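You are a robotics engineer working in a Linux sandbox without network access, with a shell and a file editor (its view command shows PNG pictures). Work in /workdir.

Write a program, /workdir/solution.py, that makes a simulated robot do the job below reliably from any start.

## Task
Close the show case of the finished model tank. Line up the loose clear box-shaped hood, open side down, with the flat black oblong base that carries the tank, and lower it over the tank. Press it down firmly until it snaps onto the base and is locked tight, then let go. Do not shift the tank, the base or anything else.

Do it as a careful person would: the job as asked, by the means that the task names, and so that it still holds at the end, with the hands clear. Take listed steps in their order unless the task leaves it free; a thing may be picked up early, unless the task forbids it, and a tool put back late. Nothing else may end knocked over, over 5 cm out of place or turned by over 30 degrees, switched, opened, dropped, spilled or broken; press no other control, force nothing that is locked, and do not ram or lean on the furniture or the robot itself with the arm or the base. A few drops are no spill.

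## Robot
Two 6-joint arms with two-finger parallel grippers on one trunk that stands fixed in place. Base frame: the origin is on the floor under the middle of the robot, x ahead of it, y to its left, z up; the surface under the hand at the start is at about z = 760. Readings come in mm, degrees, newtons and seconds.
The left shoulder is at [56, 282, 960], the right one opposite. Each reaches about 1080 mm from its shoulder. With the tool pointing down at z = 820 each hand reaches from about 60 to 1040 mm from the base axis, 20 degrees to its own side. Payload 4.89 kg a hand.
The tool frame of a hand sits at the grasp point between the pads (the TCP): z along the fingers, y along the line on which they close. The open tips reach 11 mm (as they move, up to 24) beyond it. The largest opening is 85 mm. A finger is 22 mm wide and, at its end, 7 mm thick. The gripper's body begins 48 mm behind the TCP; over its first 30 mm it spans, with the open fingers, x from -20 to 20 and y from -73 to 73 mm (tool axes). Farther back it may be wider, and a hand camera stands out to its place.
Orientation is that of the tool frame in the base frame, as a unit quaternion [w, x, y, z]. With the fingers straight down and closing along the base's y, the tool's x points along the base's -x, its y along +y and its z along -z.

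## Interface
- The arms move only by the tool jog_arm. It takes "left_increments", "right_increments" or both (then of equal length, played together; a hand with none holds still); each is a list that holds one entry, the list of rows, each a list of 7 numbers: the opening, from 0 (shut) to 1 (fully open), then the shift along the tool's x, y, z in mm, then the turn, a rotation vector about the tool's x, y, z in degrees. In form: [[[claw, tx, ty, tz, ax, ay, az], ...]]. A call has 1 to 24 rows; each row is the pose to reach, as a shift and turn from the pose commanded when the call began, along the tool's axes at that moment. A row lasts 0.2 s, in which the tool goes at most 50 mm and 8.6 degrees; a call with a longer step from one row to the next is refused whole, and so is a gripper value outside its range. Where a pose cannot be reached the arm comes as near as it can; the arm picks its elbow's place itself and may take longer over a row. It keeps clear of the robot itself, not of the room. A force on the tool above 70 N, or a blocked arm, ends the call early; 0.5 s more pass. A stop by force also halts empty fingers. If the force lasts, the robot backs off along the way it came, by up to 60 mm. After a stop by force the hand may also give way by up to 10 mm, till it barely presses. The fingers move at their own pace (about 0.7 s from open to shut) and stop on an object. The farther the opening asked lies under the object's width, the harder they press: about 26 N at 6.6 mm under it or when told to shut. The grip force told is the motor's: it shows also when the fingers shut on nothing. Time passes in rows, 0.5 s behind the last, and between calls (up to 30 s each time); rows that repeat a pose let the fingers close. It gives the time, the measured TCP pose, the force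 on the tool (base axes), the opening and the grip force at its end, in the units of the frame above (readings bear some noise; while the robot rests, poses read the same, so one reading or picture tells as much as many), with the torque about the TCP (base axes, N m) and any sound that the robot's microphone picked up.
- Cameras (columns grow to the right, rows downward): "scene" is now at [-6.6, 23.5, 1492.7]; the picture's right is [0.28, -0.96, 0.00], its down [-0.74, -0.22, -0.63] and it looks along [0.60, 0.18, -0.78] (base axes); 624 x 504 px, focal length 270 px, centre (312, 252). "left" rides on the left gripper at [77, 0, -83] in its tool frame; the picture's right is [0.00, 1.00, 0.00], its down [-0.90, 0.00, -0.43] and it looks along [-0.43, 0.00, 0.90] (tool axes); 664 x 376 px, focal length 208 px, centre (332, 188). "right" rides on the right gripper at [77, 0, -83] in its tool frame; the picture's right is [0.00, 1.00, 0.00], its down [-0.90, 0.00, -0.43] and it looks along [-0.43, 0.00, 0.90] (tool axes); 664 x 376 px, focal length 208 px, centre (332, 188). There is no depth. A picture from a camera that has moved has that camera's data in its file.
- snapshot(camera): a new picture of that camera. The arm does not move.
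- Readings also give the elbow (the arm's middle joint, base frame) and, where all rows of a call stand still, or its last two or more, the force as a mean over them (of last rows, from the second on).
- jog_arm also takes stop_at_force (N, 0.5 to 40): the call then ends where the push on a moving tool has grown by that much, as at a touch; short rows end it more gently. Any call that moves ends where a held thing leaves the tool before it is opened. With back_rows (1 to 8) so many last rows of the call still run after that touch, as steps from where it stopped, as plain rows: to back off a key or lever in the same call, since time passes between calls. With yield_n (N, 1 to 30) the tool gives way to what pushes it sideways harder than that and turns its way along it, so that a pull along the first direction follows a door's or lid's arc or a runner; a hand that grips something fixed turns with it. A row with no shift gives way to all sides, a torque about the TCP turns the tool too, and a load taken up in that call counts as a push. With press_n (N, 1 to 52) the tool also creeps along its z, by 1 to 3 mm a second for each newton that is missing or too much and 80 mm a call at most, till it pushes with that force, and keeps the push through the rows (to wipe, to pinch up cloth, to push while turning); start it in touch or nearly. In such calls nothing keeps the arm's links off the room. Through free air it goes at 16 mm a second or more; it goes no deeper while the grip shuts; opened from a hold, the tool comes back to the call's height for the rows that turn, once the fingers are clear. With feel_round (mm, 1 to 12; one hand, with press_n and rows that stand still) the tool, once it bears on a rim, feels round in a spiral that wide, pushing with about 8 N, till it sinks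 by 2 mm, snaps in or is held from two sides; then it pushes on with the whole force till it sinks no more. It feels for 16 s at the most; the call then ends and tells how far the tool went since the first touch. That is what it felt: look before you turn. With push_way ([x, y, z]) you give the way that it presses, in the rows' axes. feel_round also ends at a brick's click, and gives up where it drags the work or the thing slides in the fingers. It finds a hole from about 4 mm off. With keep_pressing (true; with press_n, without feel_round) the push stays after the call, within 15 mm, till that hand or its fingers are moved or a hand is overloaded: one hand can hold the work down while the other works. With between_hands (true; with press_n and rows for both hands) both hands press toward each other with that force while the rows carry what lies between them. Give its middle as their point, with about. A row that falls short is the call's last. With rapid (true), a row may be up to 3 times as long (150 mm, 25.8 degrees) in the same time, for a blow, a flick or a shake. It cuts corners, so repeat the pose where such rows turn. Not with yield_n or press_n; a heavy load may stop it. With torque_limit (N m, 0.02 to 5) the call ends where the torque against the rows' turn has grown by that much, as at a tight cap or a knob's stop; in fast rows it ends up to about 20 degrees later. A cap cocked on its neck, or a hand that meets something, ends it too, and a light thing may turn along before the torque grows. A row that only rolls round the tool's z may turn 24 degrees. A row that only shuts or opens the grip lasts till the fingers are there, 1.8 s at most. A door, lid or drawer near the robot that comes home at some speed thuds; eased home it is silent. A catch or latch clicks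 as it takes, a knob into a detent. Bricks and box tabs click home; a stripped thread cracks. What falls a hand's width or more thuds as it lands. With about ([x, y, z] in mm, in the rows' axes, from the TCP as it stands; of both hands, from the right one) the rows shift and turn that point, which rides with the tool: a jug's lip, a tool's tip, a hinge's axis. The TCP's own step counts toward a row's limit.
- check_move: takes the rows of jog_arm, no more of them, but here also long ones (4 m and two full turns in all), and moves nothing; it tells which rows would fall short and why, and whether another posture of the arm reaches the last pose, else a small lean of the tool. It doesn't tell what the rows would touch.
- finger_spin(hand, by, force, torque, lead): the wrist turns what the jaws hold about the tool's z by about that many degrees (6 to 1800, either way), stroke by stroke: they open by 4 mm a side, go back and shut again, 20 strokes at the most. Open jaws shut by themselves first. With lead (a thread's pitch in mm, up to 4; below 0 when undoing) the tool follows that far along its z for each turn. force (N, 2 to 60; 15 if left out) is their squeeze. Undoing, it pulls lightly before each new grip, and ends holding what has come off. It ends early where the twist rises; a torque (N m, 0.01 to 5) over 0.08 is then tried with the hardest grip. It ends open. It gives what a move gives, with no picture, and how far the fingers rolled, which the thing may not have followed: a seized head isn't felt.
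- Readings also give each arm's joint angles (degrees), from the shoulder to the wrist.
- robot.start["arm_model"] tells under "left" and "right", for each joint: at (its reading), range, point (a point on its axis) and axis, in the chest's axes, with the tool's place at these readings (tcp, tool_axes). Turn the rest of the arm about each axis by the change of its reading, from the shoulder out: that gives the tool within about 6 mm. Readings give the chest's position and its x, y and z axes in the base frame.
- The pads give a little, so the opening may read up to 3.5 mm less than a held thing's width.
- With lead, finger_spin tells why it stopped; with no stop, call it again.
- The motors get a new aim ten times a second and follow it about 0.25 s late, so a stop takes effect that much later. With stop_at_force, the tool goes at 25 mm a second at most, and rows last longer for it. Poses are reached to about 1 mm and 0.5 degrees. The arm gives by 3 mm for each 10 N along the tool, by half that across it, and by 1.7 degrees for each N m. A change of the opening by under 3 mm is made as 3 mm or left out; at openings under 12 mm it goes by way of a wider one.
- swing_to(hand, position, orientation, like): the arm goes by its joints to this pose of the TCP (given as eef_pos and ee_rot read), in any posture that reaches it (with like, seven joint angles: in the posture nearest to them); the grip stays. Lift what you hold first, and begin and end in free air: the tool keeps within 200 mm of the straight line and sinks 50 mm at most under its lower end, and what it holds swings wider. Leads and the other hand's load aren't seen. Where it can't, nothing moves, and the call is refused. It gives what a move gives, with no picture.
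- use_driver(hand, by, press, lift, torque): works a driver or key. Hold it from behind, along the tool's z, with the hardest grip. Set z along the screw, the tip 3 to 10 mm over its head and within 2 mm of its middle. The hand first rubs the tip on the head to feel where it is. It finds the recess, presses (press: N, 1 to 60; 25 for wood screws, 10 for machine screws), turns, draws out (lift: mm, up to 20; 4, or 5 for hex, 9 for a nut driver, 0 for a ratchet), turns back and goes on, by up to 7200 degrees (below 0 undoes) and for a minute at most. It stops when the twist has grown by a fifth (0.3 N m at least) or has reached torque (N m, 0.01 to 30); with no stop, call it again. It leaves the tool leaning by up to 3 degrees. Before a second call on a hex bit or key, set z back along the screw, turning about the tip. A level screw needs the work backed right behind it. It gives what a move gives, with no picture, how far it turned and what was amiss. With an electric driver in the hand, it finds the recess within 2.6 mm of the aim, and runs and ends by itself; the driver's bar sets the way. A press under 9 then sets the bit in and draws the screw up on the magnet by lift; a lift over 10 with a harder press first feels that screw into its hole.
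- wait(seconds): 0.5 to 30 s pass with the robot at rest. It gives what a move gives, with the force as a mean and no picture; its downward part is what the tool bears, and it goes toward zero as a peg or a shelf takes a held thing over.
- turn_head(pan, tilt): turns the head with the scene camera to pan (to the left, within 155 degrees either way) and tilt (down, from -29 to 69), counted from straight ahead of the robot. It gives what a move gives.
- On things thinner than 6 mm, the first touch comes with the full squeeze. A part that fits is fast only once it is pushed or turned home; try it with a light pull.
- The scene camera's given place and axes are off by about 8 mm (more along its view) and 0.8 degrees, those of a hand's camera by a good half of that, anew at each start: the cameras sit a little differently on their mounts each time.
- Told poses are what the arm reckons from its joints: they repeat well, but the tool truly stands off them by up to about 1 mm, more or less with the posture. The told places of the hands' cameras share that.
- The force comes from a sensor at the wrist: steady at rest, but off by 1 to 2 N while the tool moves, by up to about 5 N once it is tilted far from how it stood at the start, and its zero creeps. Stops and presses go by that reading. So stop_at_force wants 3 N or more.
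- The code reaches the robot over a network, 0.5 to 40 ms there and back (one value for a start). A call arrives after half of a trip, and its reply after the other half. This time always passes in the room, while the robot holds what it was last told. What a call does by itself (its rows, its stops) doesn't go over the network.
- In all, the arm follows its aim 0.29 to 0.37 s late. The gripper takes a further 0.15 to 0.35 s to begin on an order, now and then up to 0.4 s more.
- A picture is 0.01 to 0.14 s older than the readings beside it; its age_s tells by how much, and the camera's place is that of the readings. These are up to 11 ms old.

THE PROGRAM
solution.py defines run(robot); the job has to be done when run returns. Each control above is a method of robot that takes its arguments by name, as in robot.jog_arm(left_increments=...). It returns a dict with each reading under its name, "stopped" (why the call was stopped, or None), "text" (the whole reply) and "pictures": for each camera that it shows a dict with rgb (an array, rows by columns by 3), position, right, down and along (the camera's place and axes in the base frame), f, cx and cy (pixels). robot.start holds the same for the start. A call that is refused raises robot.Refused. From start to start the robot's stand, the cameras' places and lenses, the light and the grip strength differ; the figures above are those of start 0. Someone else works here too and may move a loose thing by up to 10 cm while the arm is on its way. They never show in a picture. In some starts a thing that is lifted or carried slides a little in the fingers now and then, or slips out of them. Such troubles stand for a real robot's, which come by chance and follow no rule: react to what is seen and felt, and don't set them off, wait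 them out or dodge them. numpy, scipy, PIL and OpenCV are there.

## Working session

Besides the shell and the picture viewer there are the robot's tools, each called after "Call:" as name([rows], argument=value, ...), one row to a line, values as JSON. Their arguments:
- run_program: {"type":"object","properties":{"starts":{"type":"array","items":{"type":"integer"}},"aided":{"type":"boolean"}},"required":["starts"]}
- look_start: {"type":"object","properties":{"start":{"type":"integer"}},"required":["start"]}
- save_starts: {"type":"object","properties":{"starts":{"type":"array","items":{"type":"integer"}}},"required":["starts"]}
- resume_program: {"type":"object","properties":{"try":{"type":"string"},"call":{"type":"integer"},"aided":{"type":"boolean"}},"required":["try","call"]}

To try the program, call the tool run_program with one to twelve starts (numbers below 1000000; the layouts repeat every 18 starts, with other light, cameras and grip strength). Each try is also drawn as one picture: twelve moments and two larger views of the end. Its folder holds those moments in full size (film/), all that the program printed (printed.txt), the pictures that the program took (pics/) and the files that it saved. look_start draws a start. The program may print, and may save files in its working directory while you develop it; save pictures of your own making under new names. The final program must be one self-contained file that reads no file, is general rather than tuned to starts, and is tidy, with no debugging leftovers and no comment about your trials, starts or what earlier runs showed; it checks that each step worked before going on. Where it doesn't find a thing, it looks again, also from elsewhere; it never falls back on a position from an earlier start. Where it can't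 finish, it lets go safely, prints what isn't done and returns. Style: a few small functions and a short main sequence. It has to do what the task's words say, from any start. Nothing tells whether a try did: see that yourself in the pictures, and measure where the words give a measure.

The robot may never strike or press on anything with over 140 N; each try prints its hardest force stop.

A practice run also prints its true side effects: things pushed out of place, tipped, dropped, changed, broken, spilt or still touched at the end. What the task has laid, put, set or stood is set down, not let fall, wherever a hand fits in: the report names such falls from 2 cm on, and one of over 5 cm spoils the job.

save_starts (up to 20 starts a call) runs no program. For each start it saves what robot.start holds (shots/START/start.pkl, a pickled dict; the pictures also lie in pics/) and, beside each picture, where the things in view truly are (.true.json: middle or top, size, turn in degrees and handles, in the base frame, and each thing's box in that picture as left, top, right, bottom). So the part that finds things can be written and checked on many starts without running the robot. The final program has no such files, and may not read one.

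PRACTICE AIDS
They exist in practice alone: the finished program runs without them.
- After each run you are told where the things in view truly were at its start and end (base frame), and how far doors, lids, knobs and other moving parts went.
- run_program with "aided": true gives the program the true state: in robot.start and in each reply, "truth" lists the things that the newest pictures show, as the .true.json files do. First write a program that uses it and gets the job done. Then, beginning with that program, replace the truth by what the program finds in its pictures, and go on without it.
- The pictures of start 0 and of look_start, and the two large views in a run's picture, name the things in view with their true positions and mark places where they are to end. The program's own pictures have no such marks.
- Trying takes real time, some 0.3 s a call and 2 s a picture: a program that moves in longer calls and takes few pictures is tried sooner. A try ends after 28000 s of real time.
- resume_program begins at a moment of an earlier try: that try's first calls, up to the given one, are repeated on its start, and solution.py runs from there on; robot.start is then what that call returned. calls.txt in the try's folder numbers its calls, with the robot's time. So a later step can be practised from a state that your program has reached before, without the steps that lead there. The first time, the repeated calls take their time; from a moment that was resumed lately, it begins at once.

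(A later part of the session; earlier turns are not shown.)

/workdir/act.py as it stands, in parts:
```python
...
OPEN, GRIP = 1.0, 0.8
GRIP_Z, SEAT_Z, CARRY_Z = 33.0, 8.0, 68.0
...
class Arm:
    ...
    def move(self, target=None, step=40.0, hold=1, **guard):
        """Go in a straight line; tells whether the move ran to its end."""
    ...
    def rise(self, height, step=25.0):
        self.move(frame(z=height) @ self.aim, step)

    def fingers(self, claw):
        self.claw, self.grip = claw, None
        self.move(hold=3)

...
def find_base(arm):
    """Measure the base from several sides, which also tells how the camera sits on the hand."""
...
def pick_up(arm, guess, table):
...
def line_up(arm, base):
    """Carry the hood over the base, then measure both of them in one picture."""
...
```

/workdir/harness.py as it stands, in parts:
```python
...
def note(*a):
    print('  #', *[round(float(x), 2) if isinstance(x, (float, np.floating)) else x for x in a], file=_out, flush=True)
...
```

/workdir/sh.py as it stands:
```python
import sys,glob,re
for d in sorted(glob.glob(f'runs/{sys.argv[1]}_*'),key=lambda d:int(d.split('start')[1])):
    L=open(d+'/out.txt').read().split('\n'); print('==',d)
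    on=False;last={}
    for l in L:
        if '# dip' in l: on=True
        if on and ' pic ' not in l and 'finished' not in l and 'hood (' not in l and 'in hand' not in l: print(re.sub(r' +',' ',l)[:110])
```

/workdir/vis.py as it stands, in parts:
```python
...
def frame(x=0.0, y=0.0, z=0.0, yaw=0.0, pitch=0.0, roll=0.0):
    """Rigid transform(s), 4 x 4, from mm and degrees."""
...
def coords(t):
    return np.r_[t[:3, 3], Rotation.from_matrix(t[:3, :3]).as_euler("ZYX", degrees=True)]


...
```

Call:
run_program(starts=[14,3,15,16], aided=true)

```text
start 14: the program ran to its end; ended at 66 s after 44 calls; force stops 0; side effects: none; picture: runs/010_start14/film.png
truly, at the start (base frame, mm): show case middle [830.0, 80.0, 766.0], turned 90.0 degrees; inspection stamp middle [540.0, -150.0, 794.0], turned 98.0 degrees; dusting brush middle [688.0, 205.0, 765.0], turned 94.0 degrees; ink pad middle [575.0, -250.0, 768.0], turned 90.0 degrees; model tank hull middle [809.0, 310.0, 771.0], turned 88.0 degrees; count button middle [518.0, 25.0, 807.0], slid to -0.0 (shut 0.0, open 5.0); show case hood middle [670.0, -50.0, 786.0], turned 90.0 degrees; model turret middle [565.0, 283.0, 773.0], turned 91.0 degrees; nearly empty bag of model parts middle [825.0, 196.0, 765.0]; masking tape middle [555.0, 165.0, 772.0], turned 110.0 degrees; model tank hull middle [814.0, 364.0, 771.0], turned 87.0 degrees; grey turret tray middle [565.0, 335.0, 768.0], turned 90.0 degrees; model turret middle [565.0, 336.0, 773.0], turned 92.0 degrees; zero button middle [518.0, 60.0, 807.0], slid to -0.0 (shut 0.0, open 4.0); model turret middle [845.0, 80.0, 796.0], turned 90.0 degrees; tally counter middle [523.0, 40.0, 782.0], turned 90.0 degrees
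truly, at the end (base frame, mm): show case middle [829.0, 81.0, 766.0], turned 90.0 degrees; show case hood middle [829.0, 81.0, 794.0], turned 90.0 degrees; model turret middle [844.0, 81.0, 796.0], turned 90.0 degrees; finished model tank middle [814.0, 81.0, 783.0], turned 90.0 degrees; nearly empty bag of model parts middle [825.0, 196.0, 765.0]; dusting brush middle [688.0, 205.0, 765.0], turned 94.0 degrees; model tank hull middle [809.0, 310.0, 771.0], turned 88.0 degrees; bench scale tare button middle [898.0, -166.0, 779.0], slid to -0.0 (shut 0.0, open 2.0); model tank hull middle [814.0, 364.0, 771.0], turned 87.0 degrees; masking tape middle [555.0, 165.0, 772.0], turned 110.0 degrees; zero button middle [518.0, 60.0, 807.0], slid to -0.0 (shut 0.0, open 4.0); tally counter middle [523.0, 40.0, 782.0], turned 90.0 degrees; count button middle [518.0, 25.0, 807.0], slid to -0.0 (shut 0.0, open 5.0); bench scale middle [815.0, -225.0, 769.0], turned 93.0 degrees; model turret middle [565.0, 283.0, 773.0], turned 91.0 degrees; inspection stamp middle [540.0, -150.0, 794.0], turned 98.0 degrees
truly, parts that move: count button slides from 0 (shut) to 5 (open) mm: -0 at the start, -0 to -0 on the way, -0 at the end; zero button slides from 0 (shut) to 4 (open) mm: -0 at the start, -0 to -0 on the way, -0 at the end; bench scale tare button slides from 0 (shut) to 2 (open) mm: -0 at the start, -0 to -0 on the way, -0 at the end

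start 3: the program ran to its end; ended at 94 s after 60 calls; force stops 0; side effects: none; picture: runs/010_start3/film.png
truly, at the start (base frame, mm): show case middle [830.0, 80.0, 766.0], turned 90.0 degrees; model turret middle [565.0, 283.0, 773.0], turned 91.0 degrees; masking tape middle [555.0, 165.0, 772.0], turned 110.0 degrees; model turret middle [565.0, 336.0, 773.0], turned 92.0 degrees; dusting brush middle [688.0, 205.0, 765.0], turned 94.0 degrees; grey turret tray middle [565.0, 335.0, 768.0], turned 90.0 degrees; model turret middle [565.0, 388.0, 773.0], turned 92.0 degrees; zero button middle [518.0, 60.0, 807.0], slid to -0.0 (shut 0.0, open 4.0); inspection stamp middle [540.0, -150.0, 794.0], turned 98.0 degrees; count button middle [518.0, 25.0, 807.0], slid to -0.0 (shut 0.0, open 5.0); tally counter middle [523.0, 40.0, 782.0], turned 90.0 degrees; model tank hull middle [809.0, 310.0, 771.0], turned 88.0 degrees; ink pad middle [575.0, -250.0, 768.0], turned 90.0 degrees; show case hood middle [670.0, -50.0, 786.0], turned 90.0 degrees; nearly empty bag of model parts middle [825.0, 196.0, 765.0]; model tank hull middle [814.0, 364.0, 771.0], turned 87.0 degrees
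truly, at the end (base frame, mm): show case middle [827.0, 81.0, 766.0], turned 90.0 degrees; show case hood middle [827.0, 81.0, 794.0], turned 90.0 degrees; model turret middle [842.0, 81.0, 796.0], turned 90.0 degrees; finished model tank middle [812.0, 81.0, 783.0], turned 90.0 degrees; nearly empty bag of model parts middle [825.0, 196.0, 765.0]; dusting brush middle [688.0, 205.0, 765.0], turned 94.0 degrees; model tank hull middle [809.0, 310.0, 771.0], turned 88.0 degrees; bench scale tare button middle [898.0, -166.0, 779.0], slid to -0.0 (shut 0.0, open 2.0); model tank hull middle [814.0, 364.0, 771.0], turned 87.0 degrees; masking tape middle [555.0, 165.0, 772.0], turned 110.0 degrees; zero button middle [518.0, 60.0, 807.0], slid to -0.0 (shut 0.0, open 4.0); tally counter middle [523.0, 40.0, 782.0], turned 90.0 degrees; count button middle [518.0, 25.0, 807.0], slid to -0.0 (shut 0.0, open 5.0); bench scale middle [815.0, -225.0, 769.0], turned 93.0 degrees; model turret middle [565.0, 283.0, 773.0], turned 91.0 degrees; inspection stamp middle [540.0, -150.0, 794.0], turned 98.0 degrees
truly, parts that move: zero button slides from 0 (shut) to 4 (open) mm: -0 at the start, -0 to -0 on the way, -0 at the end; count button slides from 0 (shut) to 5 (open) mm: -0 at the start, -0 to -0 on the way, -0 at the end; bench scale tare button slides from 0 (shut) to 2 (open) mm: -0 at the start, -0 to -0 on the way, -0 at the end

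start 15: the program ran to its end; ended at 64 s after 44 calls; force stops 0; side effects: none; picture: runs/010_start15/film.png
truly, at the start (base frame, mm): show case middle [830.0, 80.0, 766.0], turned 90.0 degrees; inspection stamp middle [540.0, -150.0, 794.0], turned 98.0 degrees; ink pad middle [575.0, -250.0, 768.0], turned 90.0 degrees; show case hood middle [670.0, -50.0, 786.0], turned 90.0 degrees; count button middle [518.0, 25.0, 807.0], slid to -0.0 (shut 0.0, open 5.0); model turret middle [565.0, 283.0, 773.0], turned 91.0 degrees; tally counter middle [523.0, 40.0, 782.0], turned 90.0 degrees; zero button middle [518.0, 60.0, 807.0], slid to -0.0 (shut 0.0, open 4.0); masking tape middle [555.0, 165.0, 772.0], turned 110.0 degrees; model turret middle [565.0, 336.0, 773.0], turned 92.0 degrees; grey turret tray middle [565.0, 335.0, 768.0], turned 90.0 degrees; model turret middle [565.0, 388.0, 773.0], turned 92.0 degrees; dusting brush middle [688.0, 205.0, 765.0], turned 94.0 degrees; bench scale middle [815.0, -225.0, 769.0], turned 93.0 degrees; model tank hull middle [809.0, 310.0, 771.0], turned 88.0 degrees; nearly empty bag of model parts middle [825.0, 196.0, 765.0]
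truly, at the end (base frame, mm): show case middle [829.0, 81.0, 766.0], turned 90.0 degrees; show case hood middle [829.0, 81.0, 794.0], turned 90.0 degrees; model turret middle [845.0, 81.0, 796.0], turned 90.0 degrees; finished model tank middle [814.0, 81.0, 783.0], turned 90.0 degrees; nearly empty bag of model parts middle [825.0, 196.0, 765.0]; dusting brush middle [688.0, 205.0, 765.0], turned 94.0 degrees; model tank hull middle [809.0, 310.0, 771.0], turned 88.0 degrees; bench scale tare button middle [898.0, -166.0, 779.0], slid to -0.0 (shut 0.0, open 2.0); model tank hull middle [814.0, 364.0, 771.0], turned 87.0 degrees; masking tape middle [555.0, 165.0, 772.0], turned 110.0 degrees; zero button middle [518.0, 60.0, 807.0], slid to -0.0 (shut 0.0, open 4.0); bench scale middle [815.0, -225.0, 769.0], turned 93.0 degrees; tally counter middle [523.0, 40.0, 782.0], turned 90.0 degrees; count button middle [518.0, 25.0, 807.0], slid to -0.0 (shut 0.0, open 5.0); model turret middle [565.0, 283.0, 773.0], turned 91.0 degrees; inspection stamp middle [540.0, -150.0, 794.0], turned 98.0 degrees
truly, parts that move: count button slides from 0 (shut) to 5 (open) mm: -0 at the start, -0 to -0 on the way, -0 at the end; zero button slides from 0 (shut) to 4 (open) mm: -0 at the start, -0 to -0 on the way, -0 at the end; bench scale tare button slides from 0 (shut) to 2 (open) mm: -0 at the start, -0 to -0 on the way, -0 at the end

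start 16: the program ran to its end; ended at 63 s after 44 calls; force stops 0; side effects: none; picture: runs/010_start16/film.png
truly, at the start (base frame, mm): show case middle [830.0, 80.0, 766.0], turned 90.0 degrees; model turret middle [565.0, 283.0, 773.0], turned 91.0 degrees; masking tape middle [555.0, 165.0, 772.0], turned 110.0 degrees; model turret middle [565.0, 336.0, 773.0], turned 92.0 degrees; dusting brush middle [688.0, 205.0, 765.0], turned 94.0 degrees; grey turret tray middle [565.0, 335.0, 768.0], turned 90.0 degrees; inspection stamp middle [540.0, -150.0, 794.0], turned 98.0 degrees; ink pad middle [575.0, -250.0, 768.0], turned 90.0 degrees; zero button middle [518.0, 60.0, 807.0], slid to -0.0 (shut 0.0, open 4.0); model turret middle [565.0, 388.0, 773.0], turned 92.0 degrees; count button middle [518.0, 25.0, 807.0], slid to -0.0 (shut 0.0, open 5.0); tally counter middle [523.0, 40.0, 782.0], turned 90.0 degrees; model tank hull middle [809.0, 310.0, 771.0], turned 88.0 degrees; show case hood middle [670.0, -50.0, 786.0], turned 90.0 degrees; model turret middle [845.0, 80.0, 796.0], turned 90.0 degrees; nearly empty bag of model parts middle [825.0, 196.0, 765.0]
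truly, at the end (base frame, mm): show case middle [829.0, 81.0, 766.0], turned 90.0 degrees; show case hood middle [829.0, 81.0, 794.0], turned 90.0 degrees; model turret middle [844.0, 81.0, 796.0], turned 90.0 degrees; finished model tank middle [814.0, 81.0, 783.0], turned 90.0 degrees; nearly empty bag of model parts middle [825.0, 196.0, 765.0]; dusting brush middle [688.0, 205.0, 765.0], turned 94.0 degrees; model tank hull middle [809.0, 310.0, 771.0], turned 88.0 degrees; bench scale tare button middle [898.0, -166.0, 779.0], slid to -0.0 (shut 0.0, open 2.0); model tank hull middle [814.0, 364.0, 771.0], turned 87.0 degrees; masking tape middle [555.0, 165.0, 772.0], turned 110.0 degrees; zero button middle [518.0, 60.0, 807.0], slid to -0.0 (shut 0.0, open 4.0); tally counter middle [523.0, 40.0, 782.0], turned 90.0 degrees; count button middle [518.0, 25.0, 807.0], slid to -0.0 (shut 0.0, open 5.0); bench scale middle [815.0, -225.0, 769.0], turned 93.0 degrees; model turret middle [565.0, 283.0, 773.0], turned 91.0 degrees; inspection stamp middle [540.0, -150.0, 794.0], turned 98.0 degrees
truly, parts that move: zero button slides from 0 (shut) to 4 (open) mm: -0 at the start, -0 to -0 on the way, -0 at the end; count button slides from 0 (shut) to 5 (open) mm: -0 at the start, -0 to -0 on the way, -0 at the end; bench scale tare button slides from 0 (shut) to 2 (open) mm: -0 at the start, -0 to -0 on the way, -0 at the end
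```

```bash
cd /workdir && python sh.py 010
```

```text
== runs/010_start3
 # dip [ 2.54 -1.61 1.6 0.07 1.53 3.18]
34 50.6 [830.5, 76.9, 805.5] F [0.4, 0.1, -0.4] 78.8 30.0 
 # in [-0.29 -0.12 2.17 0.07 1.41 3.17]
35 52.9 [829.1, 80.0, 802.8] F [0.6, 0.4, 2.3] 78.8 29.8 
 T show case ([829.0, 81.0, 766.0], 90.0, 0)
 # level [-0.99 0.98 3.49 0.02 0.26 -0.03]
36 54.5 [828.9, 79.9, 802.6] F [1.1, 0.3, 2.9] 78.8 30.6 press_n=4 
 T show case ([828.0, 81.0, 766.0], 90.0, 0)
 # touch [-1.26 0.88 3.29 0.02 0.38 -0.03]
37 56.2 [828.9, 79.9, 801.4] F [0.7, 0.4, 6.7] 78.8 30.8 press_n=8 
 T show case ([828.0, 80.0, 766.0], 90.0, 0)
38 57.8 [829.0, 79.8, 801.3] F [-0.3, 1.0, 10.3] 78.8 30.7 press_n=12 
39 59.5 [829.3, 79.7, 801.2] F [-1.6, 1.3, 13.8] 78.8 30.6 press_n=16 
 T show case ([829.0, 80.0, 766.0], 90.0, 0)
40 61.1 [829.8, 79.4, 801.3] F [-3.1, 2.1, 18.9] 78.8 30.6 press_n=20 
41 62.8 [830.1, 79.2, 801.1] F [-2.8, 2.2, 23.8] 78.8 30.5 press_n=24 
42 64.8 [829.3, 79.3, 801.7] F [1.0, 0.1, 0.8] 78.8 29.9 press_n=1 
44 67.1 [828.6, 79.5, 859.7] F [0.3, 0.4, -1.1] 78.8 29.9 
 T show case ([828.0, 80.0, 766.0], 90.0, 0)
45 68.2 [811.1, 79.6, 859.5] F [0.2, 0.4, -0.8] 78.8 29.7 
 # base again [828.81 80.12 758.29 0.19 0. 0. ] 0.91 [0.94 0.99 0.99 0.99]
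47 70.3 [830.2, 75.9, 862.7] F [-0.3, 0.2, -0.9] 78.8 30.2 
48 73.8 [830.2, 76.2, 812.3] F [-0.1, 0.3, -0.3] 78.8 30.8 stop_at_force=5 
49 76.5 [830.7, 76.2, 806.7] F [-0.4, 0.3, 0.7] 78.8 30.2 stop_at_force=4 stopped in row 10 (left hand): the f
 # dip [ 2.41 -2.05 4.18 -0.13 1.26 2.9 ]
50 78.5 [828.8, 78.0, 806.7] F [0.8, -1.2, 3.6] 78.8 30.3 
 T show case ([828.0, 81.0, 766.0], 90.0, 0)
 # in [ 0.52 -0.32 4.25 -0.14 1.26 2.79]
51 80.8 [826.9, 80.3, 806.7] F [1.6, -1.4, 8.8] 78.8 30.4 
 T show case ([827.0, 81.0, 766.0], 90.0, 0)
 # level [-0.45 0.51 7.84 0.01 -0.12 -0.08]
52 82.4 [826.7, 80.4, 806.0] F [0.5, 0.8, 2.8] 78.8 29.8 press_n=4 
 # touch [-0.91 0.68 7.13 -0.1 0.34 0.04]
53 84.1 [826.7, 80.3, 804.6] F [-1.9, 0.7, 5.4] 78.8 30.9 press_n=8 
54 85.7 [826.7, 80.4, 803.7] F [-2.0, -0.2, 10.8] 78.8 30.4 press_n=12 
55 87.4 [827.1, 80.4, 802.9] F [-3.6, 2.4, 14.8] 78.8 30.5 press_n=16 snap
 T show case ([828.0, 81.0, 766.0], 90.0, 0)
56 89.4 [827.0, 80.5, 803.2] F [-0.7, 0.6, 0.5] 78.8 30.2 press_n=1 
 T show case ([827.0, 81.0, 766.0], 90.0, 0)
58 92.3 [826.0, 80.5, 803.1] F [0.1, 0.1, 0.0] 85.2 0.1 
59 93.7 [825.9, 80.6, 873.2] F [-0.4, 0.6, -0.5] 85.2 0.0 

== runs/010_start14
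 # dip [ 2.56 -2.21 1.91 -0.02 1.55 3.01]
34 50.7 [829.8, 78.4, 809.7] F [0.1, -0.6, -0.8] 78.7 41.6 
 T show case ([830.0, 81.0, 766.0], 90.0, 0)
 # in [ 0.56 0.29 1.41 -0.02 1.55 3.01]
35 53.0 [827.3, 81.0, 806.5] F [0.1, 0.5, -0.7] 78.7 41.4 
 T show case ([829.0, 81.0, 766.0], 90.0, 0)
 # level [-0.94 1.04 2.36 -0.06 -0.06 -0.19]
36 54.7 [827.7, 80.7, 805.9] F [-0.5, 0.2, 3.5] 78.7 41.0 press_n=4 
 # touch [-0.54 0.81 1.76 -0.06 -0.06 -0.08]
37 56.4 [827.8, 80.7, 805.8] F [-1.0, 0.2, 7.1] 78.7 42.1 press_n=8 
38 58.1 [828.1, 80.6, 805.7] F [-2.1, 0.9, 10.6] 78.7 41.4 press_n=12 
 T show case ([830.0, 81.0, 766.0], 90.0, 0)
39 59.8 [828.0, 80.6, 804.4] F [0.2, 0.0, 13.8] 78.7 41.9 press_n=16 snap
40 61.9 [827.5, 80.3, 804.8] F [0.0, 0.0, 0.3] 78.7 41.3 press_n=1 
 T show case ([829.0, 81.0, 766.0], 90.0, 0)
42 64.8 [827.5, 80.3, 804.9] F [0.3, -0.2, 0.1] 85.2 0.0 
43 66.3 [827.3, 80.6, 874.6] F [0.2, -0.3, -0.9] 85.2 0.0 

== runs/010_start15
 # dip [ 2.2 -2.15 2.34 0.08 1.49 2.98]
34 49.1 [833.3, 77.3, 808.1] F [0.3, -0.7, -0.6] 79.2 20.7 
 # in [0.29 0.04 2.24 0.08 1.49 2.98]
35 51.3 [831.4, 79.7, 806.0] F [0.5, -0.4, 2.4] 79.2 20.5 
 T show case ([829.0, 81.0, 766.0], 90.0, 0)
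 # level [-0.83 0.82 4.2 0.03 0.12 0.34]
36 52.9 [831.3, 79.7, 806.0] F [0.9, -0.6, 2.7] 79.2 20.8 press_n=4 
 # touch [-0.86 0.82 4.2 0.03 0.01 0.34]
37 54.6 [831.4, 79.7, 805.8] F [-0.9, -0.7, 7.5] 79.2 20.9 press_n=8 
38 56.2 [831.6, 79.6, 805.6] F [-1.4, -0.7, 10.9] 79.2 21.0 press_n=12 
39 57.8 [831.8, 79.8, 801.7] F [0.1, -1.3, 11.0] 79.2 20.5 press_n=16 snap
40 59.9 [831.5, 79.8, 801.9] F [-0.5, 0.3, 0.0] 79.2 20.8 press_n=1 
42 62.7 [831.6, 79.8, 801.9] F [-0.4, -0.1, 0.2] 85.2 0.1 
43 64.1 [831.5, 79.8, 871.0] F [-0.2, -0.5, -0.3] 85.2 0.0 

== runs/010_start16
 # dip [ 2.49 -1.48 1.78 0.1 1.41 3.03]
34 48.6 [830.6, 79.6, 807.9] F [-0.1, -0.9, -0.5] 78.8 37.8 
 # in [0.78 0.42 1.98 0.1 1.41 3.03]
35 50.8 [828.7, 82.1, 804.6] F [0.4, 0.2, -0.6] 78.8 38.2 
 T show case ([829.0, 81.0, 766.0], 90.0, 0)
 # level [-0.4 0.99 2.61 -0.06 0.14 -0.06]
36 52.4 [828.7, 81.6, 803.7] F [-0.5, 0.5, 3.6] 78.8 37.8 press_n=4 
 # touch [-0.4 0.49 1.71 -0.06 0.14 -0.06]
37 54.0 [828.9, 81.6, 803.6] F [-1.2, 1.0, 7.3] 78.8 37.6 press_n=8 
38 55.6 [829.0, 81.5, 803.5] F [-2.0, 1.4, 11.2] 78.8 37.8 press_n=12 
39 57.2 [829.0, 81.9, 802.6] F [0.8, -0.1, 13.4] 78.8 38.2 press_n=16 snap
 T show case ([830.0, 81.0, 766.0], 90.0, 0)
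40 59.2 [828.6, 82.2, 802.8] F [0.2, 0.1, 0.2] 78.8 37.9 press_n=1 
 T show case ([829.0, 81.0, 766.0], 90.0, 0)
42 61.8 [828.5, 82.2, 802.8] F [-0.4, 0.1, 0.2] 85.3 0.2 
43 63.2 [828.2, 81.8, 872.9] F [-0.1, 0.1, -0.4] 85.3 0.1 
```

```bash
cd /workdir && grep -B1 -A1 'in hand' runs/010_start3/out.txt | cut -c1-170 | grep -v pic; cat > exp.py <<'EOF'

def lower(arm, seat, sg, a, b, step, roll, pitch):
    C = frame(-82.5 * sg, 37.5 * sg)
    def hand(inw, height, k):
        tipped = C @ frame(pitch=-sg * k * pitch, roll=-sg * k * roll) @ np.linalg.inv(C)
        return seat @ frame(sg * inw, -sg * inw, height) @ tipped @ np.linalg.inv(arm.grip)
    rel = lambda: coords(np.linalg.inv(seat @ C) @ arm.pose @ arm.grip @ C)
    arm.move(hand(-2, CARRY_Z - SEAT_Z, 1), 20)
    if not arm.move(hand(-2, 2, 1), 4, stop_at_force=4):
        return note('RES blocked')
    arm.move(hand(a, 2, 1)); p = rel()
    arm.move(hand(b, 2, 0), step); q = rel()
    arm.move(hold=4, press_n=4)
    note('RES', sg, a, b, step, roll, pitch, p[:3], q[:3], 'depth', coords(np.linalg.inv(seat) @ arm.pose @ arm.grip)[[2, 4, 5]])
    arm.move(hold=3, press_n=1)

def close_case(arm):
    base = find_base(arm)
    hood = None
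    V = [(1, .5, 1.3, 40, 3, 1.5), (-1, .5, 1.3, 40, 3, 1.5), (1, .8, 1.3, 40, 2.5, 1), (-1, .8, 1.3, 40, 2.5, 1)]
    for v in V * 5:
        try:
            if arm.grip is None:
                pick_up(arm, hood, base[2, 3])
            base = line_up(arm, base)
            lower(arm, base @ frame(z=SEAT_Z), *v)
        except Dropped:
            hood, arm.grip = arm.pose, None
            note('RES dropped')
            arm.rise(60)
            arm.fingers(OPEN)
EOF
cat vis.py act.py exp.py harness.py > solution.py; python -c "import ast;ast.parse(open('/workdir/solution.py').read())"
```

```text
     T show case hood ([670.0, -49.0, 786.0], 90.0, 0)
  # in hand [  1.     0.5  -33.28   0.01  -0.1   -0.14] 0.58 [0.19 0.43 0.96 0.99 0.35 0.4 ] world [670.87 -49.39 758.23   0.12  -0.21  -0.14]
28 37.9 [670.0, -50.1, 859.5] F [0.2, 0.0, -0.9] 78.8 30.6  
--
  # in hand [  0.87   0.65 -33.01  -0.1    0.03  -0.15] 0.67 [0.54 0.6  0.86 0.75 0.4  0.97] world [812.03  79.85 826.69   0.02  -0.08  -0.15]
  # base again [830.83  79.73 758.29  -0.01   0.     0.  ] 0.91 [0.94 0.99 0.94 0.99]
--
  # in hand [  0.11   0.47 -33.06   0.06   1.76  -0.03] 0.7 [0.43 0.58 0.   0.   0.71 0.  ] world [829.61  79.84 768.64   0.06   1.42   0.09]
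44 67.1 [828.6, 79.5, 859.7] F [0.3, 0.4, -1.1] 78.8 29.9  
--
  # in hand [  0.35   0.33 -32.59  -0.02   1.83  -0.08] 0.69 [0.53 0.56 0.86 0.81 0.66 0.97] world [811.58  80.   826.91   0.1    1.6    0.04]
  # base again [828.81  80.12 758.29   0.19   0.     0.  ] 0.91 [0.94 0.99 0.99 0.99]
--
  # in hand [  0.03  -1.27 -36.19   0.09   2.23  -3.37] 0.7 [0.49 0.64 0.   0.17 0.71 0.  ] world [828.48  79.23 767.04   0.21  -0.07  -3.37]
58 92.3 [826.0, 80.5, 803.1] F [0.1, 0.1, 0.0] 85.2 0.1  
```

Call:
run_program(starts=[3,15,17], aided=true)

```text
start 3: the program ran to its end; ended at 312 s after 199 calls; force stops 0; side effects: case/cap is still touched; picture: runs/011_start3/film.png
truly, at the start (base frame, mm): show case middle [830.0, 80.0, 766.0], turned 90.0 degrees; model turret middle [565.0, 283.0, 773.0], turned 91.0 degrees; masking tape middle [555.0, 165.0, 772.0], turned 110.0 degrees; model turret middle [565.0, 336.0, 773.0], turned 92.0 degrees; dusting brush middle [688.0, 205.0, 765.0], turned 94.0 degrees; grey turret tray middle [565.0, 335.0, 768.0], turned 90.0 degrees; model turret middle [565.0, 388.0, 773.0], turned 92.0 degrees; zero button middle [518.0, 60.0, 807.0], slid to -0.0 (shut 0.0, open 4.0); inspection stamp middle [540.0, -150.0, 794.0], turned 98.0 degrees; count button middle [518.0, 25.0, 807.0], slid to -0.0 (shut 0.0, open 5.0); tally counter middle [523.0, 40.0, 782.0], turned 90.0 degrees; model tank hull middle [809.0, 310.0, 771.0], turned 88.0 degrees; ink pad middle [575.0, -250.0, 768.0], turned 90.0 degrees; show case hood middle [670.0, -50.0, 786.0], turned 90.0 degrees; nearly empty bag of model parts middle [825.0, 196.0, 765.0]; model tank hull middle [814.0, 364.0, 771.0], turned 87.0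 degrees
truly, at the end (base frame, mm): show case middle [824.0, 87.0, 766.0], turned 89.0 degrees; show case hood middle [824.0, 87.0, 796.0], turned 89.0 degrees; model turret middle [836.0, 86.0, 796.0], turned 88.0 degrees; finished model tank middle [806.0, 87.0, 783.0], turned 88.0 degrees; nearly empty bag of model parts middle [825.0, 196.0, 765.0]; dusting brush middle [688.0, 205.0, 765.0], turned 94.0 degrees; model tank hull middle [809.0, 310.0, 771.0], turned 88.0 degrees; bench scale tare button middle [898.0, -166.0, 779.0], slid to -0.0 (shut 0.0, open 2.0); model tank hull middle [814.0, 364.0, 771.0], turned 87.0 degrees; masking tape middle [555.0, 165.0, 772.0], turned 110.0 degrees; zero button middle [518.0, 60.0, 807.0], slid to -0.0 (shut 0.0, open 4.0); tally counter middle [523.0, 40.0, 782.0], turned 90.0 degrees; count button middle [518.0, 25.0, 807.0], slid to -0.0 (shut 0.0, open 5.0); bench scale middle [815.0, -225.0, 769.0], turned 93.0 degrees; model turret middle [565.0, 283.0, 773.0], turned 91.0 degrees; grey turret tray middle [565.0, 335.0, 768.0], turned 90.0 degrees
truly, parts that move: zero button slides from 0 (shut) to 4 (open) mm: -0 at the start, -0 to -0 on the way, -0 at the end; count button slides from 0 (shut) to 5 (open) mm: -0 at the start, -0 to -0 on the way, -0 at the end; bench scale tare button slides from 0 (shut) to 2 (open) mm: -0 at the start, -0 to -0 on the way, -0 at the end

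start 15: the program ran to its end; ended at 321 s after 207 calls; force stops 0; side effects: case/cap is still touched; picture: runs/011_start15/film.png
truly, at the start (base frame, mm): show case middle [830.0, 80.0, 766.0], turned 90.0 degrees; inspection stamp middle [540.0, -150.0, 794.0], turned 98.0 degrees; ink pad middle [575.0, -250.0, 768.0], turned 90.0 degrees; show case hood middle [670.0, -50.0, 786.0], turned 90.0 degrees; count button middle [518.0, 25.0, 807.0], slid to -0.0 (shut 0.0, open 5.0); model turret middle [565.0, 283.0, 773.0], turned 91.0 degrees; tally counter middle [523.0, 40.0, 782.0], turned 90.0 degrees; zero button middle [518.0, 60.0, 807.0], slid to -0.0 (shut 0.0, open 4.0); masking tape middle [555.0, 165.0, 772.0], turned 110.0 degrees; model turret middle [565.0, 336.0, 773.0], turned 92.0 degrees; grey turret tray middle [565.0, 335.0, 768.0], turned 90.0 degrees; model turret middle [565.0, 388.0, 773.0], turned 92.0 degrees; dusting brush middle [688.0, 205.0, 765.0], turned 94.0 degrees; bench scale middle [815.0, -225.0, 769.0], turned 93.0 degrees; model tank hull middle [809.0, 310.0, 771.0], turned 88.0 degrees; nearly empty bag of model parts middle [825.0, 196.0, 765.0]
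truly, at the end (base frame, mm): show case middle [813.0, 77.0, 766.0], turned 90.0 degrees; show case hood middle [813.0, 77.0, 798.0], turned 90.0 degrees; model turret middle [828.0, 79.0, 796.0], turned 93.0 degrees; finished model tank middle [797.0, 78.0, 783.0], turned 93.0 degrees; nearly empty bag of model parts middle [825.0, 196.0, 765.0]; dusting brush middle [688.0, 205.0, 765.0], turned 94.0 degrees; model tank hull middle [809.0, 310.0, 771.0], turned 88.0 degrees; bench scale tare button middle [898.0, -166.0, 779.0], slid to -0.0 (shut 0.0, open 2.0); masking tape middle [555.0, 165.0, 772.0], turned 110.0 degrees; model tank hull middle [814.0, 364.0, 771.0], turned 87.0 degrees; tally counter middle [523.0, 40.0, 782.0], turned 90.0 degrees; zero button middle [518.0, 60.0, 807.0], slid to -0.0 (shut 0.0, open 4.0); count button middle [518.0, 25.0, 807.0], slid to -0.0 (shut 0.0, open 5.0); bench scale middle [815.0, -225.0, 769.0], turned 93.0 degrees; model turret middle [565.0, 283.0, 773.0], turned 91.0 degrees; inspection stamp middle [540.0, -150.0, 794.0], turned 98.0 degrees
truly, parts that move: count button slides from 0 (shut) to 5 (open) mm: -0 at the start, -0 to -0 on the way, -0 at the end; zero button slides from 0 (shut) to 4 (open) mm: -0 at the start, -0 to -0 on the way, -0 at the end; bench scale tare button slides from 0 (shut) to 2 (open) mm: -0 at the start, -0 to -0 on the way, -0 at the end

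start 17: the program ran to its end; ended at 318 s after 207 calls; force stops 0; side effects: case/cap is still touched; picture: runs/011_start17/film.png
truly, at the start (base frame, mm): show case middle [830.0, 80.0, 766.0], turned 90.0 degrees; dusting brush middle [688.0, 205.0, 765.0], turned 94.0 degrees; model tank hull middle [809.0, 310.0, 771.0], turned 88.0 degrees; masking tape middle [555.0, 165.0, 772.0], turned 110.0 degrees; nearly empty bag of model parts middle [825.0, 196.0, 765.0]; model turret middle [565.0, 283.0, 773.0], turned 91.0 degrees; model turret middle [845.0, 80.0, 796.0], turned 90.0 degrees; grey turret tray middle [565.0, 335.0, 768.0], turned 90.0 degrees; ink pad middle [575.0, -250.0, 768.0], turned 90.0 degrees; model turret middle [565.0, 336.0, 773.0], turned 92.0 degrees; finished model tank middle [815.0, 80.0, 783.0], turned 90.0 degrees; model tank hull middle [814.0, 364.0, 771.0], turned 87.0 degrees; inspection stamp middle [540.0, -150.0, 794.0], turned 98.0 degrees; zero button middle [518.0, 60.0, 807.0], slid to -0.0 (shut 0.0, open 4.0); model turret middle [565.0, 388.0, 773.0], turned 92.0 degrees; count button middle [518.0, 25.0, 807.0], slid to -0.0 (shut 0.0, open 5.0)
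truly, at the end (base frame, mm): show case middle [810.0, 80.0, 766.0], turned 90.0 degrees; show case hood middle [810.0, 80.0, 798.0], turned 90.0 degrees; model turret middle [821.0, 82.0, 796.0], turned 90.0 degrees; finished model tank middle [791.0, 82.0, 783.0], turned 90.0 degrees; nearly empty bag of model parts middle [825.0, 196.0, 765.0]; dusting brush middle [688.0, 205.0, 765.0], turned 94.0 degrees; model tank hull middle [809.0, 310.0, 771.0], turned 88.0 degrees; bench scale tare button middle [898.0, -166.0, 779.0], slid to -0.0 (shut 0.0, open 2.0); masking tape middle [555.0, 165.0, 772.0], turned 110.0 degrees; model tank hull middle [814.0, 364.0, 771.0], turned 87.0 degrees; tally counter middle [523.0, 40.0, 782.0], turned 90.0 degrees; zero button middle [518.0, 60.0, 807.0], slid to -0.0 (shut 0.0, open 4.0); count button middle [518.0, 25.0, 807.0], slid to -0.0 (shut 0.0, open 5.0); bench scale middle [815.0, -225.0, 769.0], turned 93.0 degrees; model turret middle [565.0, 283.0, 773.0], turned 91.0 degrees; inspection stamp middle [540.0, -150.0, 794.0], turned 98.0 degrees
truly, parts that move: zero button slides from 0 (shut) to 4 (open) mm: -0 at the start, -0 to -0 on the way, -0 at the end; count button slides from 0 (shut) to 5 (open) mm: -0 at the start, -0 to -0 on the way, -0 at the end; bench scale tare button slides from 0 (shut) to 2 (open) mm: -0 at the start, -0 to -0 on the way, -0 at the end
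```

```bash
cd /workdir && for s in 3 15 17; do echo == $s; grep 'RES\|base again\|T fini' runs/011_start$s/out.txt | awk '/base again/{b=$4" "$5" "$6} /T fini/{t=$5$6$8} /RES/{print $0, "B", b, t}' | sed 's/  */ /g; s/# RES//' | cut -c1-150; done; grep 'in hand' runs/011_start3/out.txt | awk '{print $7}' | paste -sd' '
```

```text
== 3
  1 0.5 1.3 40 3 1.5 [ 0.18 -0.37 1.67] [ 1.29 -1.8 2.4 ] depth [ 1.66 -0.03 -0.17] B [830.6 79.65 759.61 ([816.0,78.0,90.0,
  -1 0.5 1.3 40 3 1.5 [0.03 0.26 1.99] [-1.22 1.17 1.4 ] depth [1.05 0.12 0.12] B [831.98 78.78 759.61 ([815.0,80.0,90.0,
  blocked B [831.28 79.08 759.61 ([812.0,80.0,88.0,
  -1 0.8 1.3 40 2.5 1 [-0.38 0.76 2.4 ] [-0.44 1.37 2.19] depth [ 1.4 0.07 -0.06] B [831.22 78.91 759.61 ([811.0,81.0,88.0,
  1 0.5 1.3 40 3 1.5 [0.4 0.29 1.37] [ 2.12 -1.28 2.01] depth [ 1.25 -0.13 -0.15] B [829.06 80.9 759.61 ([812.0,80.0,88.0,
  -1 0.5 1.3 40 3 1.5 [-0.17 1.02 1.41] [-0.83 1.06 1.44] depth [ 1.39 -0. -0.02] B [830.16 79.43 759.61 ([810.0,81.0,88.0,
  1 0.8 1.3 40 2.5 1 [1.16 0.19 1.59] [ 2.09 -1.24 2.41] depth [ 1.44 -0.06 0. ] B [828.89 80.9 759.61 ([811.0,80.0,88.0,
  -1 0.8 1.3 40 2.5 1 [-0.13 0.64 1.04] [-0.95 1.37 1.54] depth [ 1.47 -0.03 -0.04] B [830.25 79.77 759.61 ([810.0,82.0,88.0,
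  1 0.5 1.3 40 3 1.5 [0.49 0.23 1.95] [ 1.92 -0.91 1.51] depth [ 1.31 -0.26 0.14] B [828.69 80.96 759.61 ([811.0,81.0,88.0,
  -1 0.5 1.3 40 3 1.5 [-0.37 0.68 1.62] [-1.4 1.64 2.89] depth [ 3.15 0.36 -0.08] B [830.12 80.24 759.61 ([809.0,82.0,88.0,
  blocked B [828.57 81.44 759.61 ([809.0,82.0,88.0,
  -1 0.8 1.3 40 2.5 1 [-0.02 0.79 1.48] [-1.04 1.9 1.67] depth [ 1.36 -0.14 0.18] B [828.61 81.42 759.61 ([808.0,84.0,88.0,
  1 0.5 1.3 40 3 1.5 [0.55 0.06 1.76] [ 2.27 -0.86 1.47] depth [ 1.05 -0.09 0.11] B [826.64 83.72 759.61 ([808.0,83.0,88.0,
  -1 0.5 1.3 40 3 1.5 [0.08 1.17 1.75] [-0.05 1.36 3.39] depth [1.28 0.27 0.43] B [828.32 82.95 759.61 ([807.0,85.0,88.0,
  1 0.8 1.3 40 2.5 1 [ 1.46 -0.59 2.54] [ 1.46 -1.33 2.09] depth [ 1.02 -0.22 -0.03] B [827.01 84.25 759.61 ([810.0,83.0,88.0,
  -1 0.8 1.3 40 2.5 1 [-0.43 1.51 1.69] [-1.05 1.8 3.54] depth [ 3.55 -0.19 0.44] B [828.11 83.44 759.61 ([809.0,85.0,88.0,
  1 0.5 1.3 40 3 1.5 [ 0.65 -0.09 1.97] [ 1.41 -1.01 2.74] depth [1.24 0.04 0.1 ] B [826.32 84.89 759.61 ([810.0,84.0,88.0,
  -1 0.5 1.3 40 3 1.5 [-0.45 0.98 1.5 ] [-0.9 1.94 1.63] depth [1.29 0.02 0.22] B [827.45 84.43 759.61 ([808.0,86.0,88.0,
  1 0.8 1.3 40 2.5 1 [0.64 0.3 2.38] [ 1.58 -0.33 2.37] depth [ 1.15 -0.13 0.23] B [824.85 86.24 759.61 ([807.0,85.0,88.0,
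  -1 0.8 1.3 40 2.5 1 [-0.76 0.68 1.08] [-1.14 2.21 2.02] depth [1.55 0.2 0.21] B [825.73 85.71 759.61 ([806.0,87.0,88.0,
== 15
  1 0.5 1.3 40 3 1.5 [ 0.3 -0.6 2.12] [ 1.5 -1.45 2.42] depth [ 1.73 0.02 -0.11] B [830.91 78.18 763.03 ([816.0,78.0,90.0,
  -1 0.5 1.3 40 3 1.5 [-0.37 0.74 1.42] [-0.98 0.82 4.25] depth [ 4.14 -0.22 0.16] B [831.9 76.76 763.03 ([815.0,80.0,90.0,
  1 0.8 1.3 40 2.5 1 [ 0.57 -0.8 1.41] [ 1.16 -1.61 1.6 ] depth [ 1.47 0.06 -0.14] B [830.91 77.67 763.03 ([816.0,78.0,90.0,
  -1 0.8 1.3 40 2.5 1 [-0.46 0.82 2.27] [-1.67 1.03 2.65] depth [1.81 0.05 0.14] B [831.42 76.36 763.03 ([814.0,79.0,90.0,
  1 0.5 1.3 40 3 1.5 [ 0.13 -0.93 2.09] [ 1.06 -1.94 2.27] depth [ 1.53 0.07 -0.1 ] B [829.63 77.77 763.03 ([814.0,78.0,90.0,
  -1 0.5 1.3 40 3 1.5 [-0.51 0.41 2.09] [-1.21 0.77 3.85] depth [4.06 0.12 0.21] B [830.15 76.22 763.03 ([813.0,79.0,90.0,
  1 0.8 1.3 40 2.5 1 [ 0.89 -0.87 1.86] [ 1.09 -1.98 1.72] depth [ 1.3 -0.13 -0.09] B [828.46 77.22 763.03 ([813.0,77.0,90.0,
  -1 0.8 1.3 40 2.5 1 [-1.12 0.6 1.83] [-1.42 0.82 2.54] depth [ 2.02 0.05 -0.19] B [829.17 75.23 763.03 ([811.0,78.0,90.0,
  1 0.5 1.3 40 3 1.5 [0.23 0.37 2. ] [ 1.19 -1.48 2.76] depth [ 2.03 0.03 -0.22] B [827.3 75.97 763.03 ([812.0,76.0,90.0,
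  -1 0.5 1.3 40 3 1.5 [0.06 0.06 2.57] [-1.96 0.72 1.96] depth [1.72 0.04 0.16] B [828.23 74.66 763.03 ([810.0,77.0,90.0,
  1 0.8 1.3 40 2.5 1 [ 0.66 -0.21 2.26] [ 1.43 -1.1 2.99] depth [ 1.9 -0.05 0.07] B [826.19 75.62 763.03 ([811.0,76.0,91.0,
  -1 0.8 1.3 40 2.5 1 [-0.91 0.71 2.03] [-1.37 0.91 3.53] depth [3.78 0.05 0.28] B [826.64 74.06 763.03 ([809.0,77.0,91.0,
  1 0.5 1.3 40 3 1.5 [-0.18 -0.66 2.33] [ 1.5 -1.83 2.64] depth [ 2.8 -0.65 -0.13] B [824.76 75.46 763.03 ([810.0,76.0,91.0,
  -1 0.5 1.3 40 3 1.5 [-0.9 0.42 2.51] [-2.37 1.04 3.85] depth [4.15 0.11 0.1 ] B [825.62 73.79 763.03 ([807.0,77.0,91.0,
  1 0.8 1.3 40 2.5 1 [ 0.17 -1.19 2.87] [ 0.79 -1.49 1.86] depth [ 1.73 -0.17 -0.08] B [822.91 75.37 763.03 ([807.0,76.0,91.0,
  -1 0.8 1.3 40 2.5 1 [-1.55 0.24 2.54] [-2.37 0.75 2.71] depth [ 1.59 -0.1 -0.18] B [823.18 73.78 763.03 ([805.0,77.0,91.0,
  1 0.5 1.3 40 3 1.5 [-0.48 -0.06 1.56] [ 0.02 -2.12 1.85] depth [ 1.5 0.07 -0.19] B [820.81 75.11 763.03 ([805.0,75.0,92.0,
  -1 0.5 1.3 40 3 1.5 [-1.42 0.5 2.78] [-2.78 0.75 2.85] depth [ 1.49 -0.09 0.04] B [820.39 73.69 763.03 ([802.0,77.0,92.0,
  1 0.8 1.3 40 2.5 1 [-0.78 -0.78 1.7 ] [ 0.33 -0.85 2.83] depth [ 2.45 -0.4 -0.01] B [817.57 75.19 763.03 ([801.0,76.0,92.0,
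  -1 0.8 1.3 40 2.5 1 [-2.39 1.07 1.59] [-2.56 0.92 3.96] depth [ 4.17 -0.07 0.34] B [817. 73.93 763.03 ([797.0,78.0,93.0,
== 17
  1 0.5 1.3 40 3 1.5 [ 0.13 -0.82 2.5 ] [ 0.71 -2.07 2.11] depth [ 1.7 -0.01 0.14] B [830.57 80.29 759.4 ([816.0,78.0,90.0,
  -1 0.5 1.3 40 3 1.5 [-0.41 0.63 2.3 ] [-1.27 0.51 3.78] depth [ 3.66 -0.01 -0.12] B [831.68 79.41 759.4 ([815.0,80.0,90.0,
  1 0.8 1.3 40 2.5 1 [ 0.9 -1.08 1.24] [ 1.47 -1.46 2.09] depth [ 1.49 -0.16 0.02] B [830.18 80.17 759.4 ([816.0,79.0,90.0,
  -1 0.8 1.3 40 2.5 1 [-0.35 0.53 1.67] [-1.59 1.1 2.22] depth [ 1.34 0.15 -0.05] B [831.1 79.25 759.4 ([814.0,80.0,90.0,
  1 0.5 1.3 40 3 1.5 [ 0.16 -0.71 2.48] [ 1.26 -1.57 1.8 ] depth [ 1.35 -0.09 0.02] B [829.15 80.22 759.4 ([811.0,79.0,90.0,
  -1 0.5 1.3 40 3 1.5 [-0.18 0.09 2.78] [-1.34 0.58 1.99] depth [ 1.44 -0.07 0.05] B [830.03 78.99 759.4 ([810.0,80.0,90.0,
  1 0.8 1.3 40 2.5 1 [ 0.55 -0.5 1.53] [ 0.99 -1.55 1.66] depth [ 1.3 -0.07 0. ] B [828.43 80.76 759.4 ([810.0,79.0,90.0,
  -1 0.8 1.3 40 2.5 1 [-0.89 1.04 2.01] [-1.95 1.38 3.21] depth [3.53 0.09 0.29] B [828.54 79.04 759.4 ([807.0,81.0,90.0,
  1 0.5 1.3 40 3 1.5 [ 0.04 -0.86 1.57] [ 1.06 -1.88 1.7 ] depth [ 1.4 -0.15 0.13] B [826.39 80.77 759.4 ([808.0,79.0,90.0,
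  -1 0.5 1.3 40 3 1.5 [-0.26 0.55 1.93] [-1.27 0.76 2.34] depth [ 1.08 -0.07 -0. ] B [826.7 79.15 759.4 ([806.0,80.0,90.0,
  1 0.8 1.3 40 2.5 1 [ 0.08 -0.63 2.3 ] [ 1.22 -1.6 1.79] depth [ 1.16 -0.03 -0.08] B [824.26 80.36 759.4 ([807.0,79.0,91.0,
  -1 0.8 1.3 40 2.5 1 [-1.51 0.41 2.19] [-1.73 1.21 2.82] depth [1.2 0.03 0.03] B [824.5 78.74 759.4 ([804.0,81.0,90.0,
  1 0.5 1.3 40 3 1.5 [-0.13 -0.61 2.04] [ 0.62 -1.67 1.29] depth [ 1.45 -0.21 -0.03] B [821.99 80.71 759.4 ([801.0,80.0,90.0,
  -1 0.5 1.3 40 3 1.5 [-0.86 0.54 2.66] [-2.16 0.74 2.63] depth [2.85 0.71 0.14] B [821.96 79.96 759.4 ([799.0,82.0,90.0,
  1 0.8 1.3 40 2.5 1 [-0.04 -1.08 1.4 ] [ 0.59 -1.77 1.65] depth [ 0.86 0.07 -0.07] B [819.12 81.35 759.4 ([799.0,81.0,90.0,
  -1 0.8 1.3 40 2.5 1 [-1.51 0.56 1.85] [-2.75 1.07 1.96] depth [ 1.38 -0.08 0.07] B [819.09 79.85 759.4 ([795.0,82.0,90.0,
  1 0.5 1.3 40 3 1.5 [-0.34 -0.51 1.57] [ 0.56 -1.91 2.11] depth [ 2.61 -0.67 0.25] B [815.55 81.57 759.4 ([796.0,81.0,90.0,
  -1 0.5 1.3 40 3 1.5 [-1.24 0.2 1.84] [-1.92 1.06 1.69] depth [ 1.39 -0.06 0.28] B [815.94 79.84 759.4 ([793.0,82.0,90.0,
  1 0.8 1.3 40 2.5 1 [-0.06 -0.87 1.29] [ 0.56 -1.79 2.45] depth [ 3.02 -0.64 0.19] B [813.47 81.09 759.4 ([793.0,81.0,90.0,
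  -1 0.8 1.3 40 2.5 1 [-1.63 0.87 1.83] [-2.54 0.67 3.96] depth [ 4.09 -0.04 0.29] B [813.84 78.89 759.4 ([791.0,82.0,90.0,
-33.36 -33.23 -40.24 -39.85 -45.48 -45.64 -45.5 -49.65 -49.61 -49.58 -49.63 -49.38 -54.33 -54.74 -59.71 -59.87 -59.45 -59.45 -59.41 -59.54 -59.14
```

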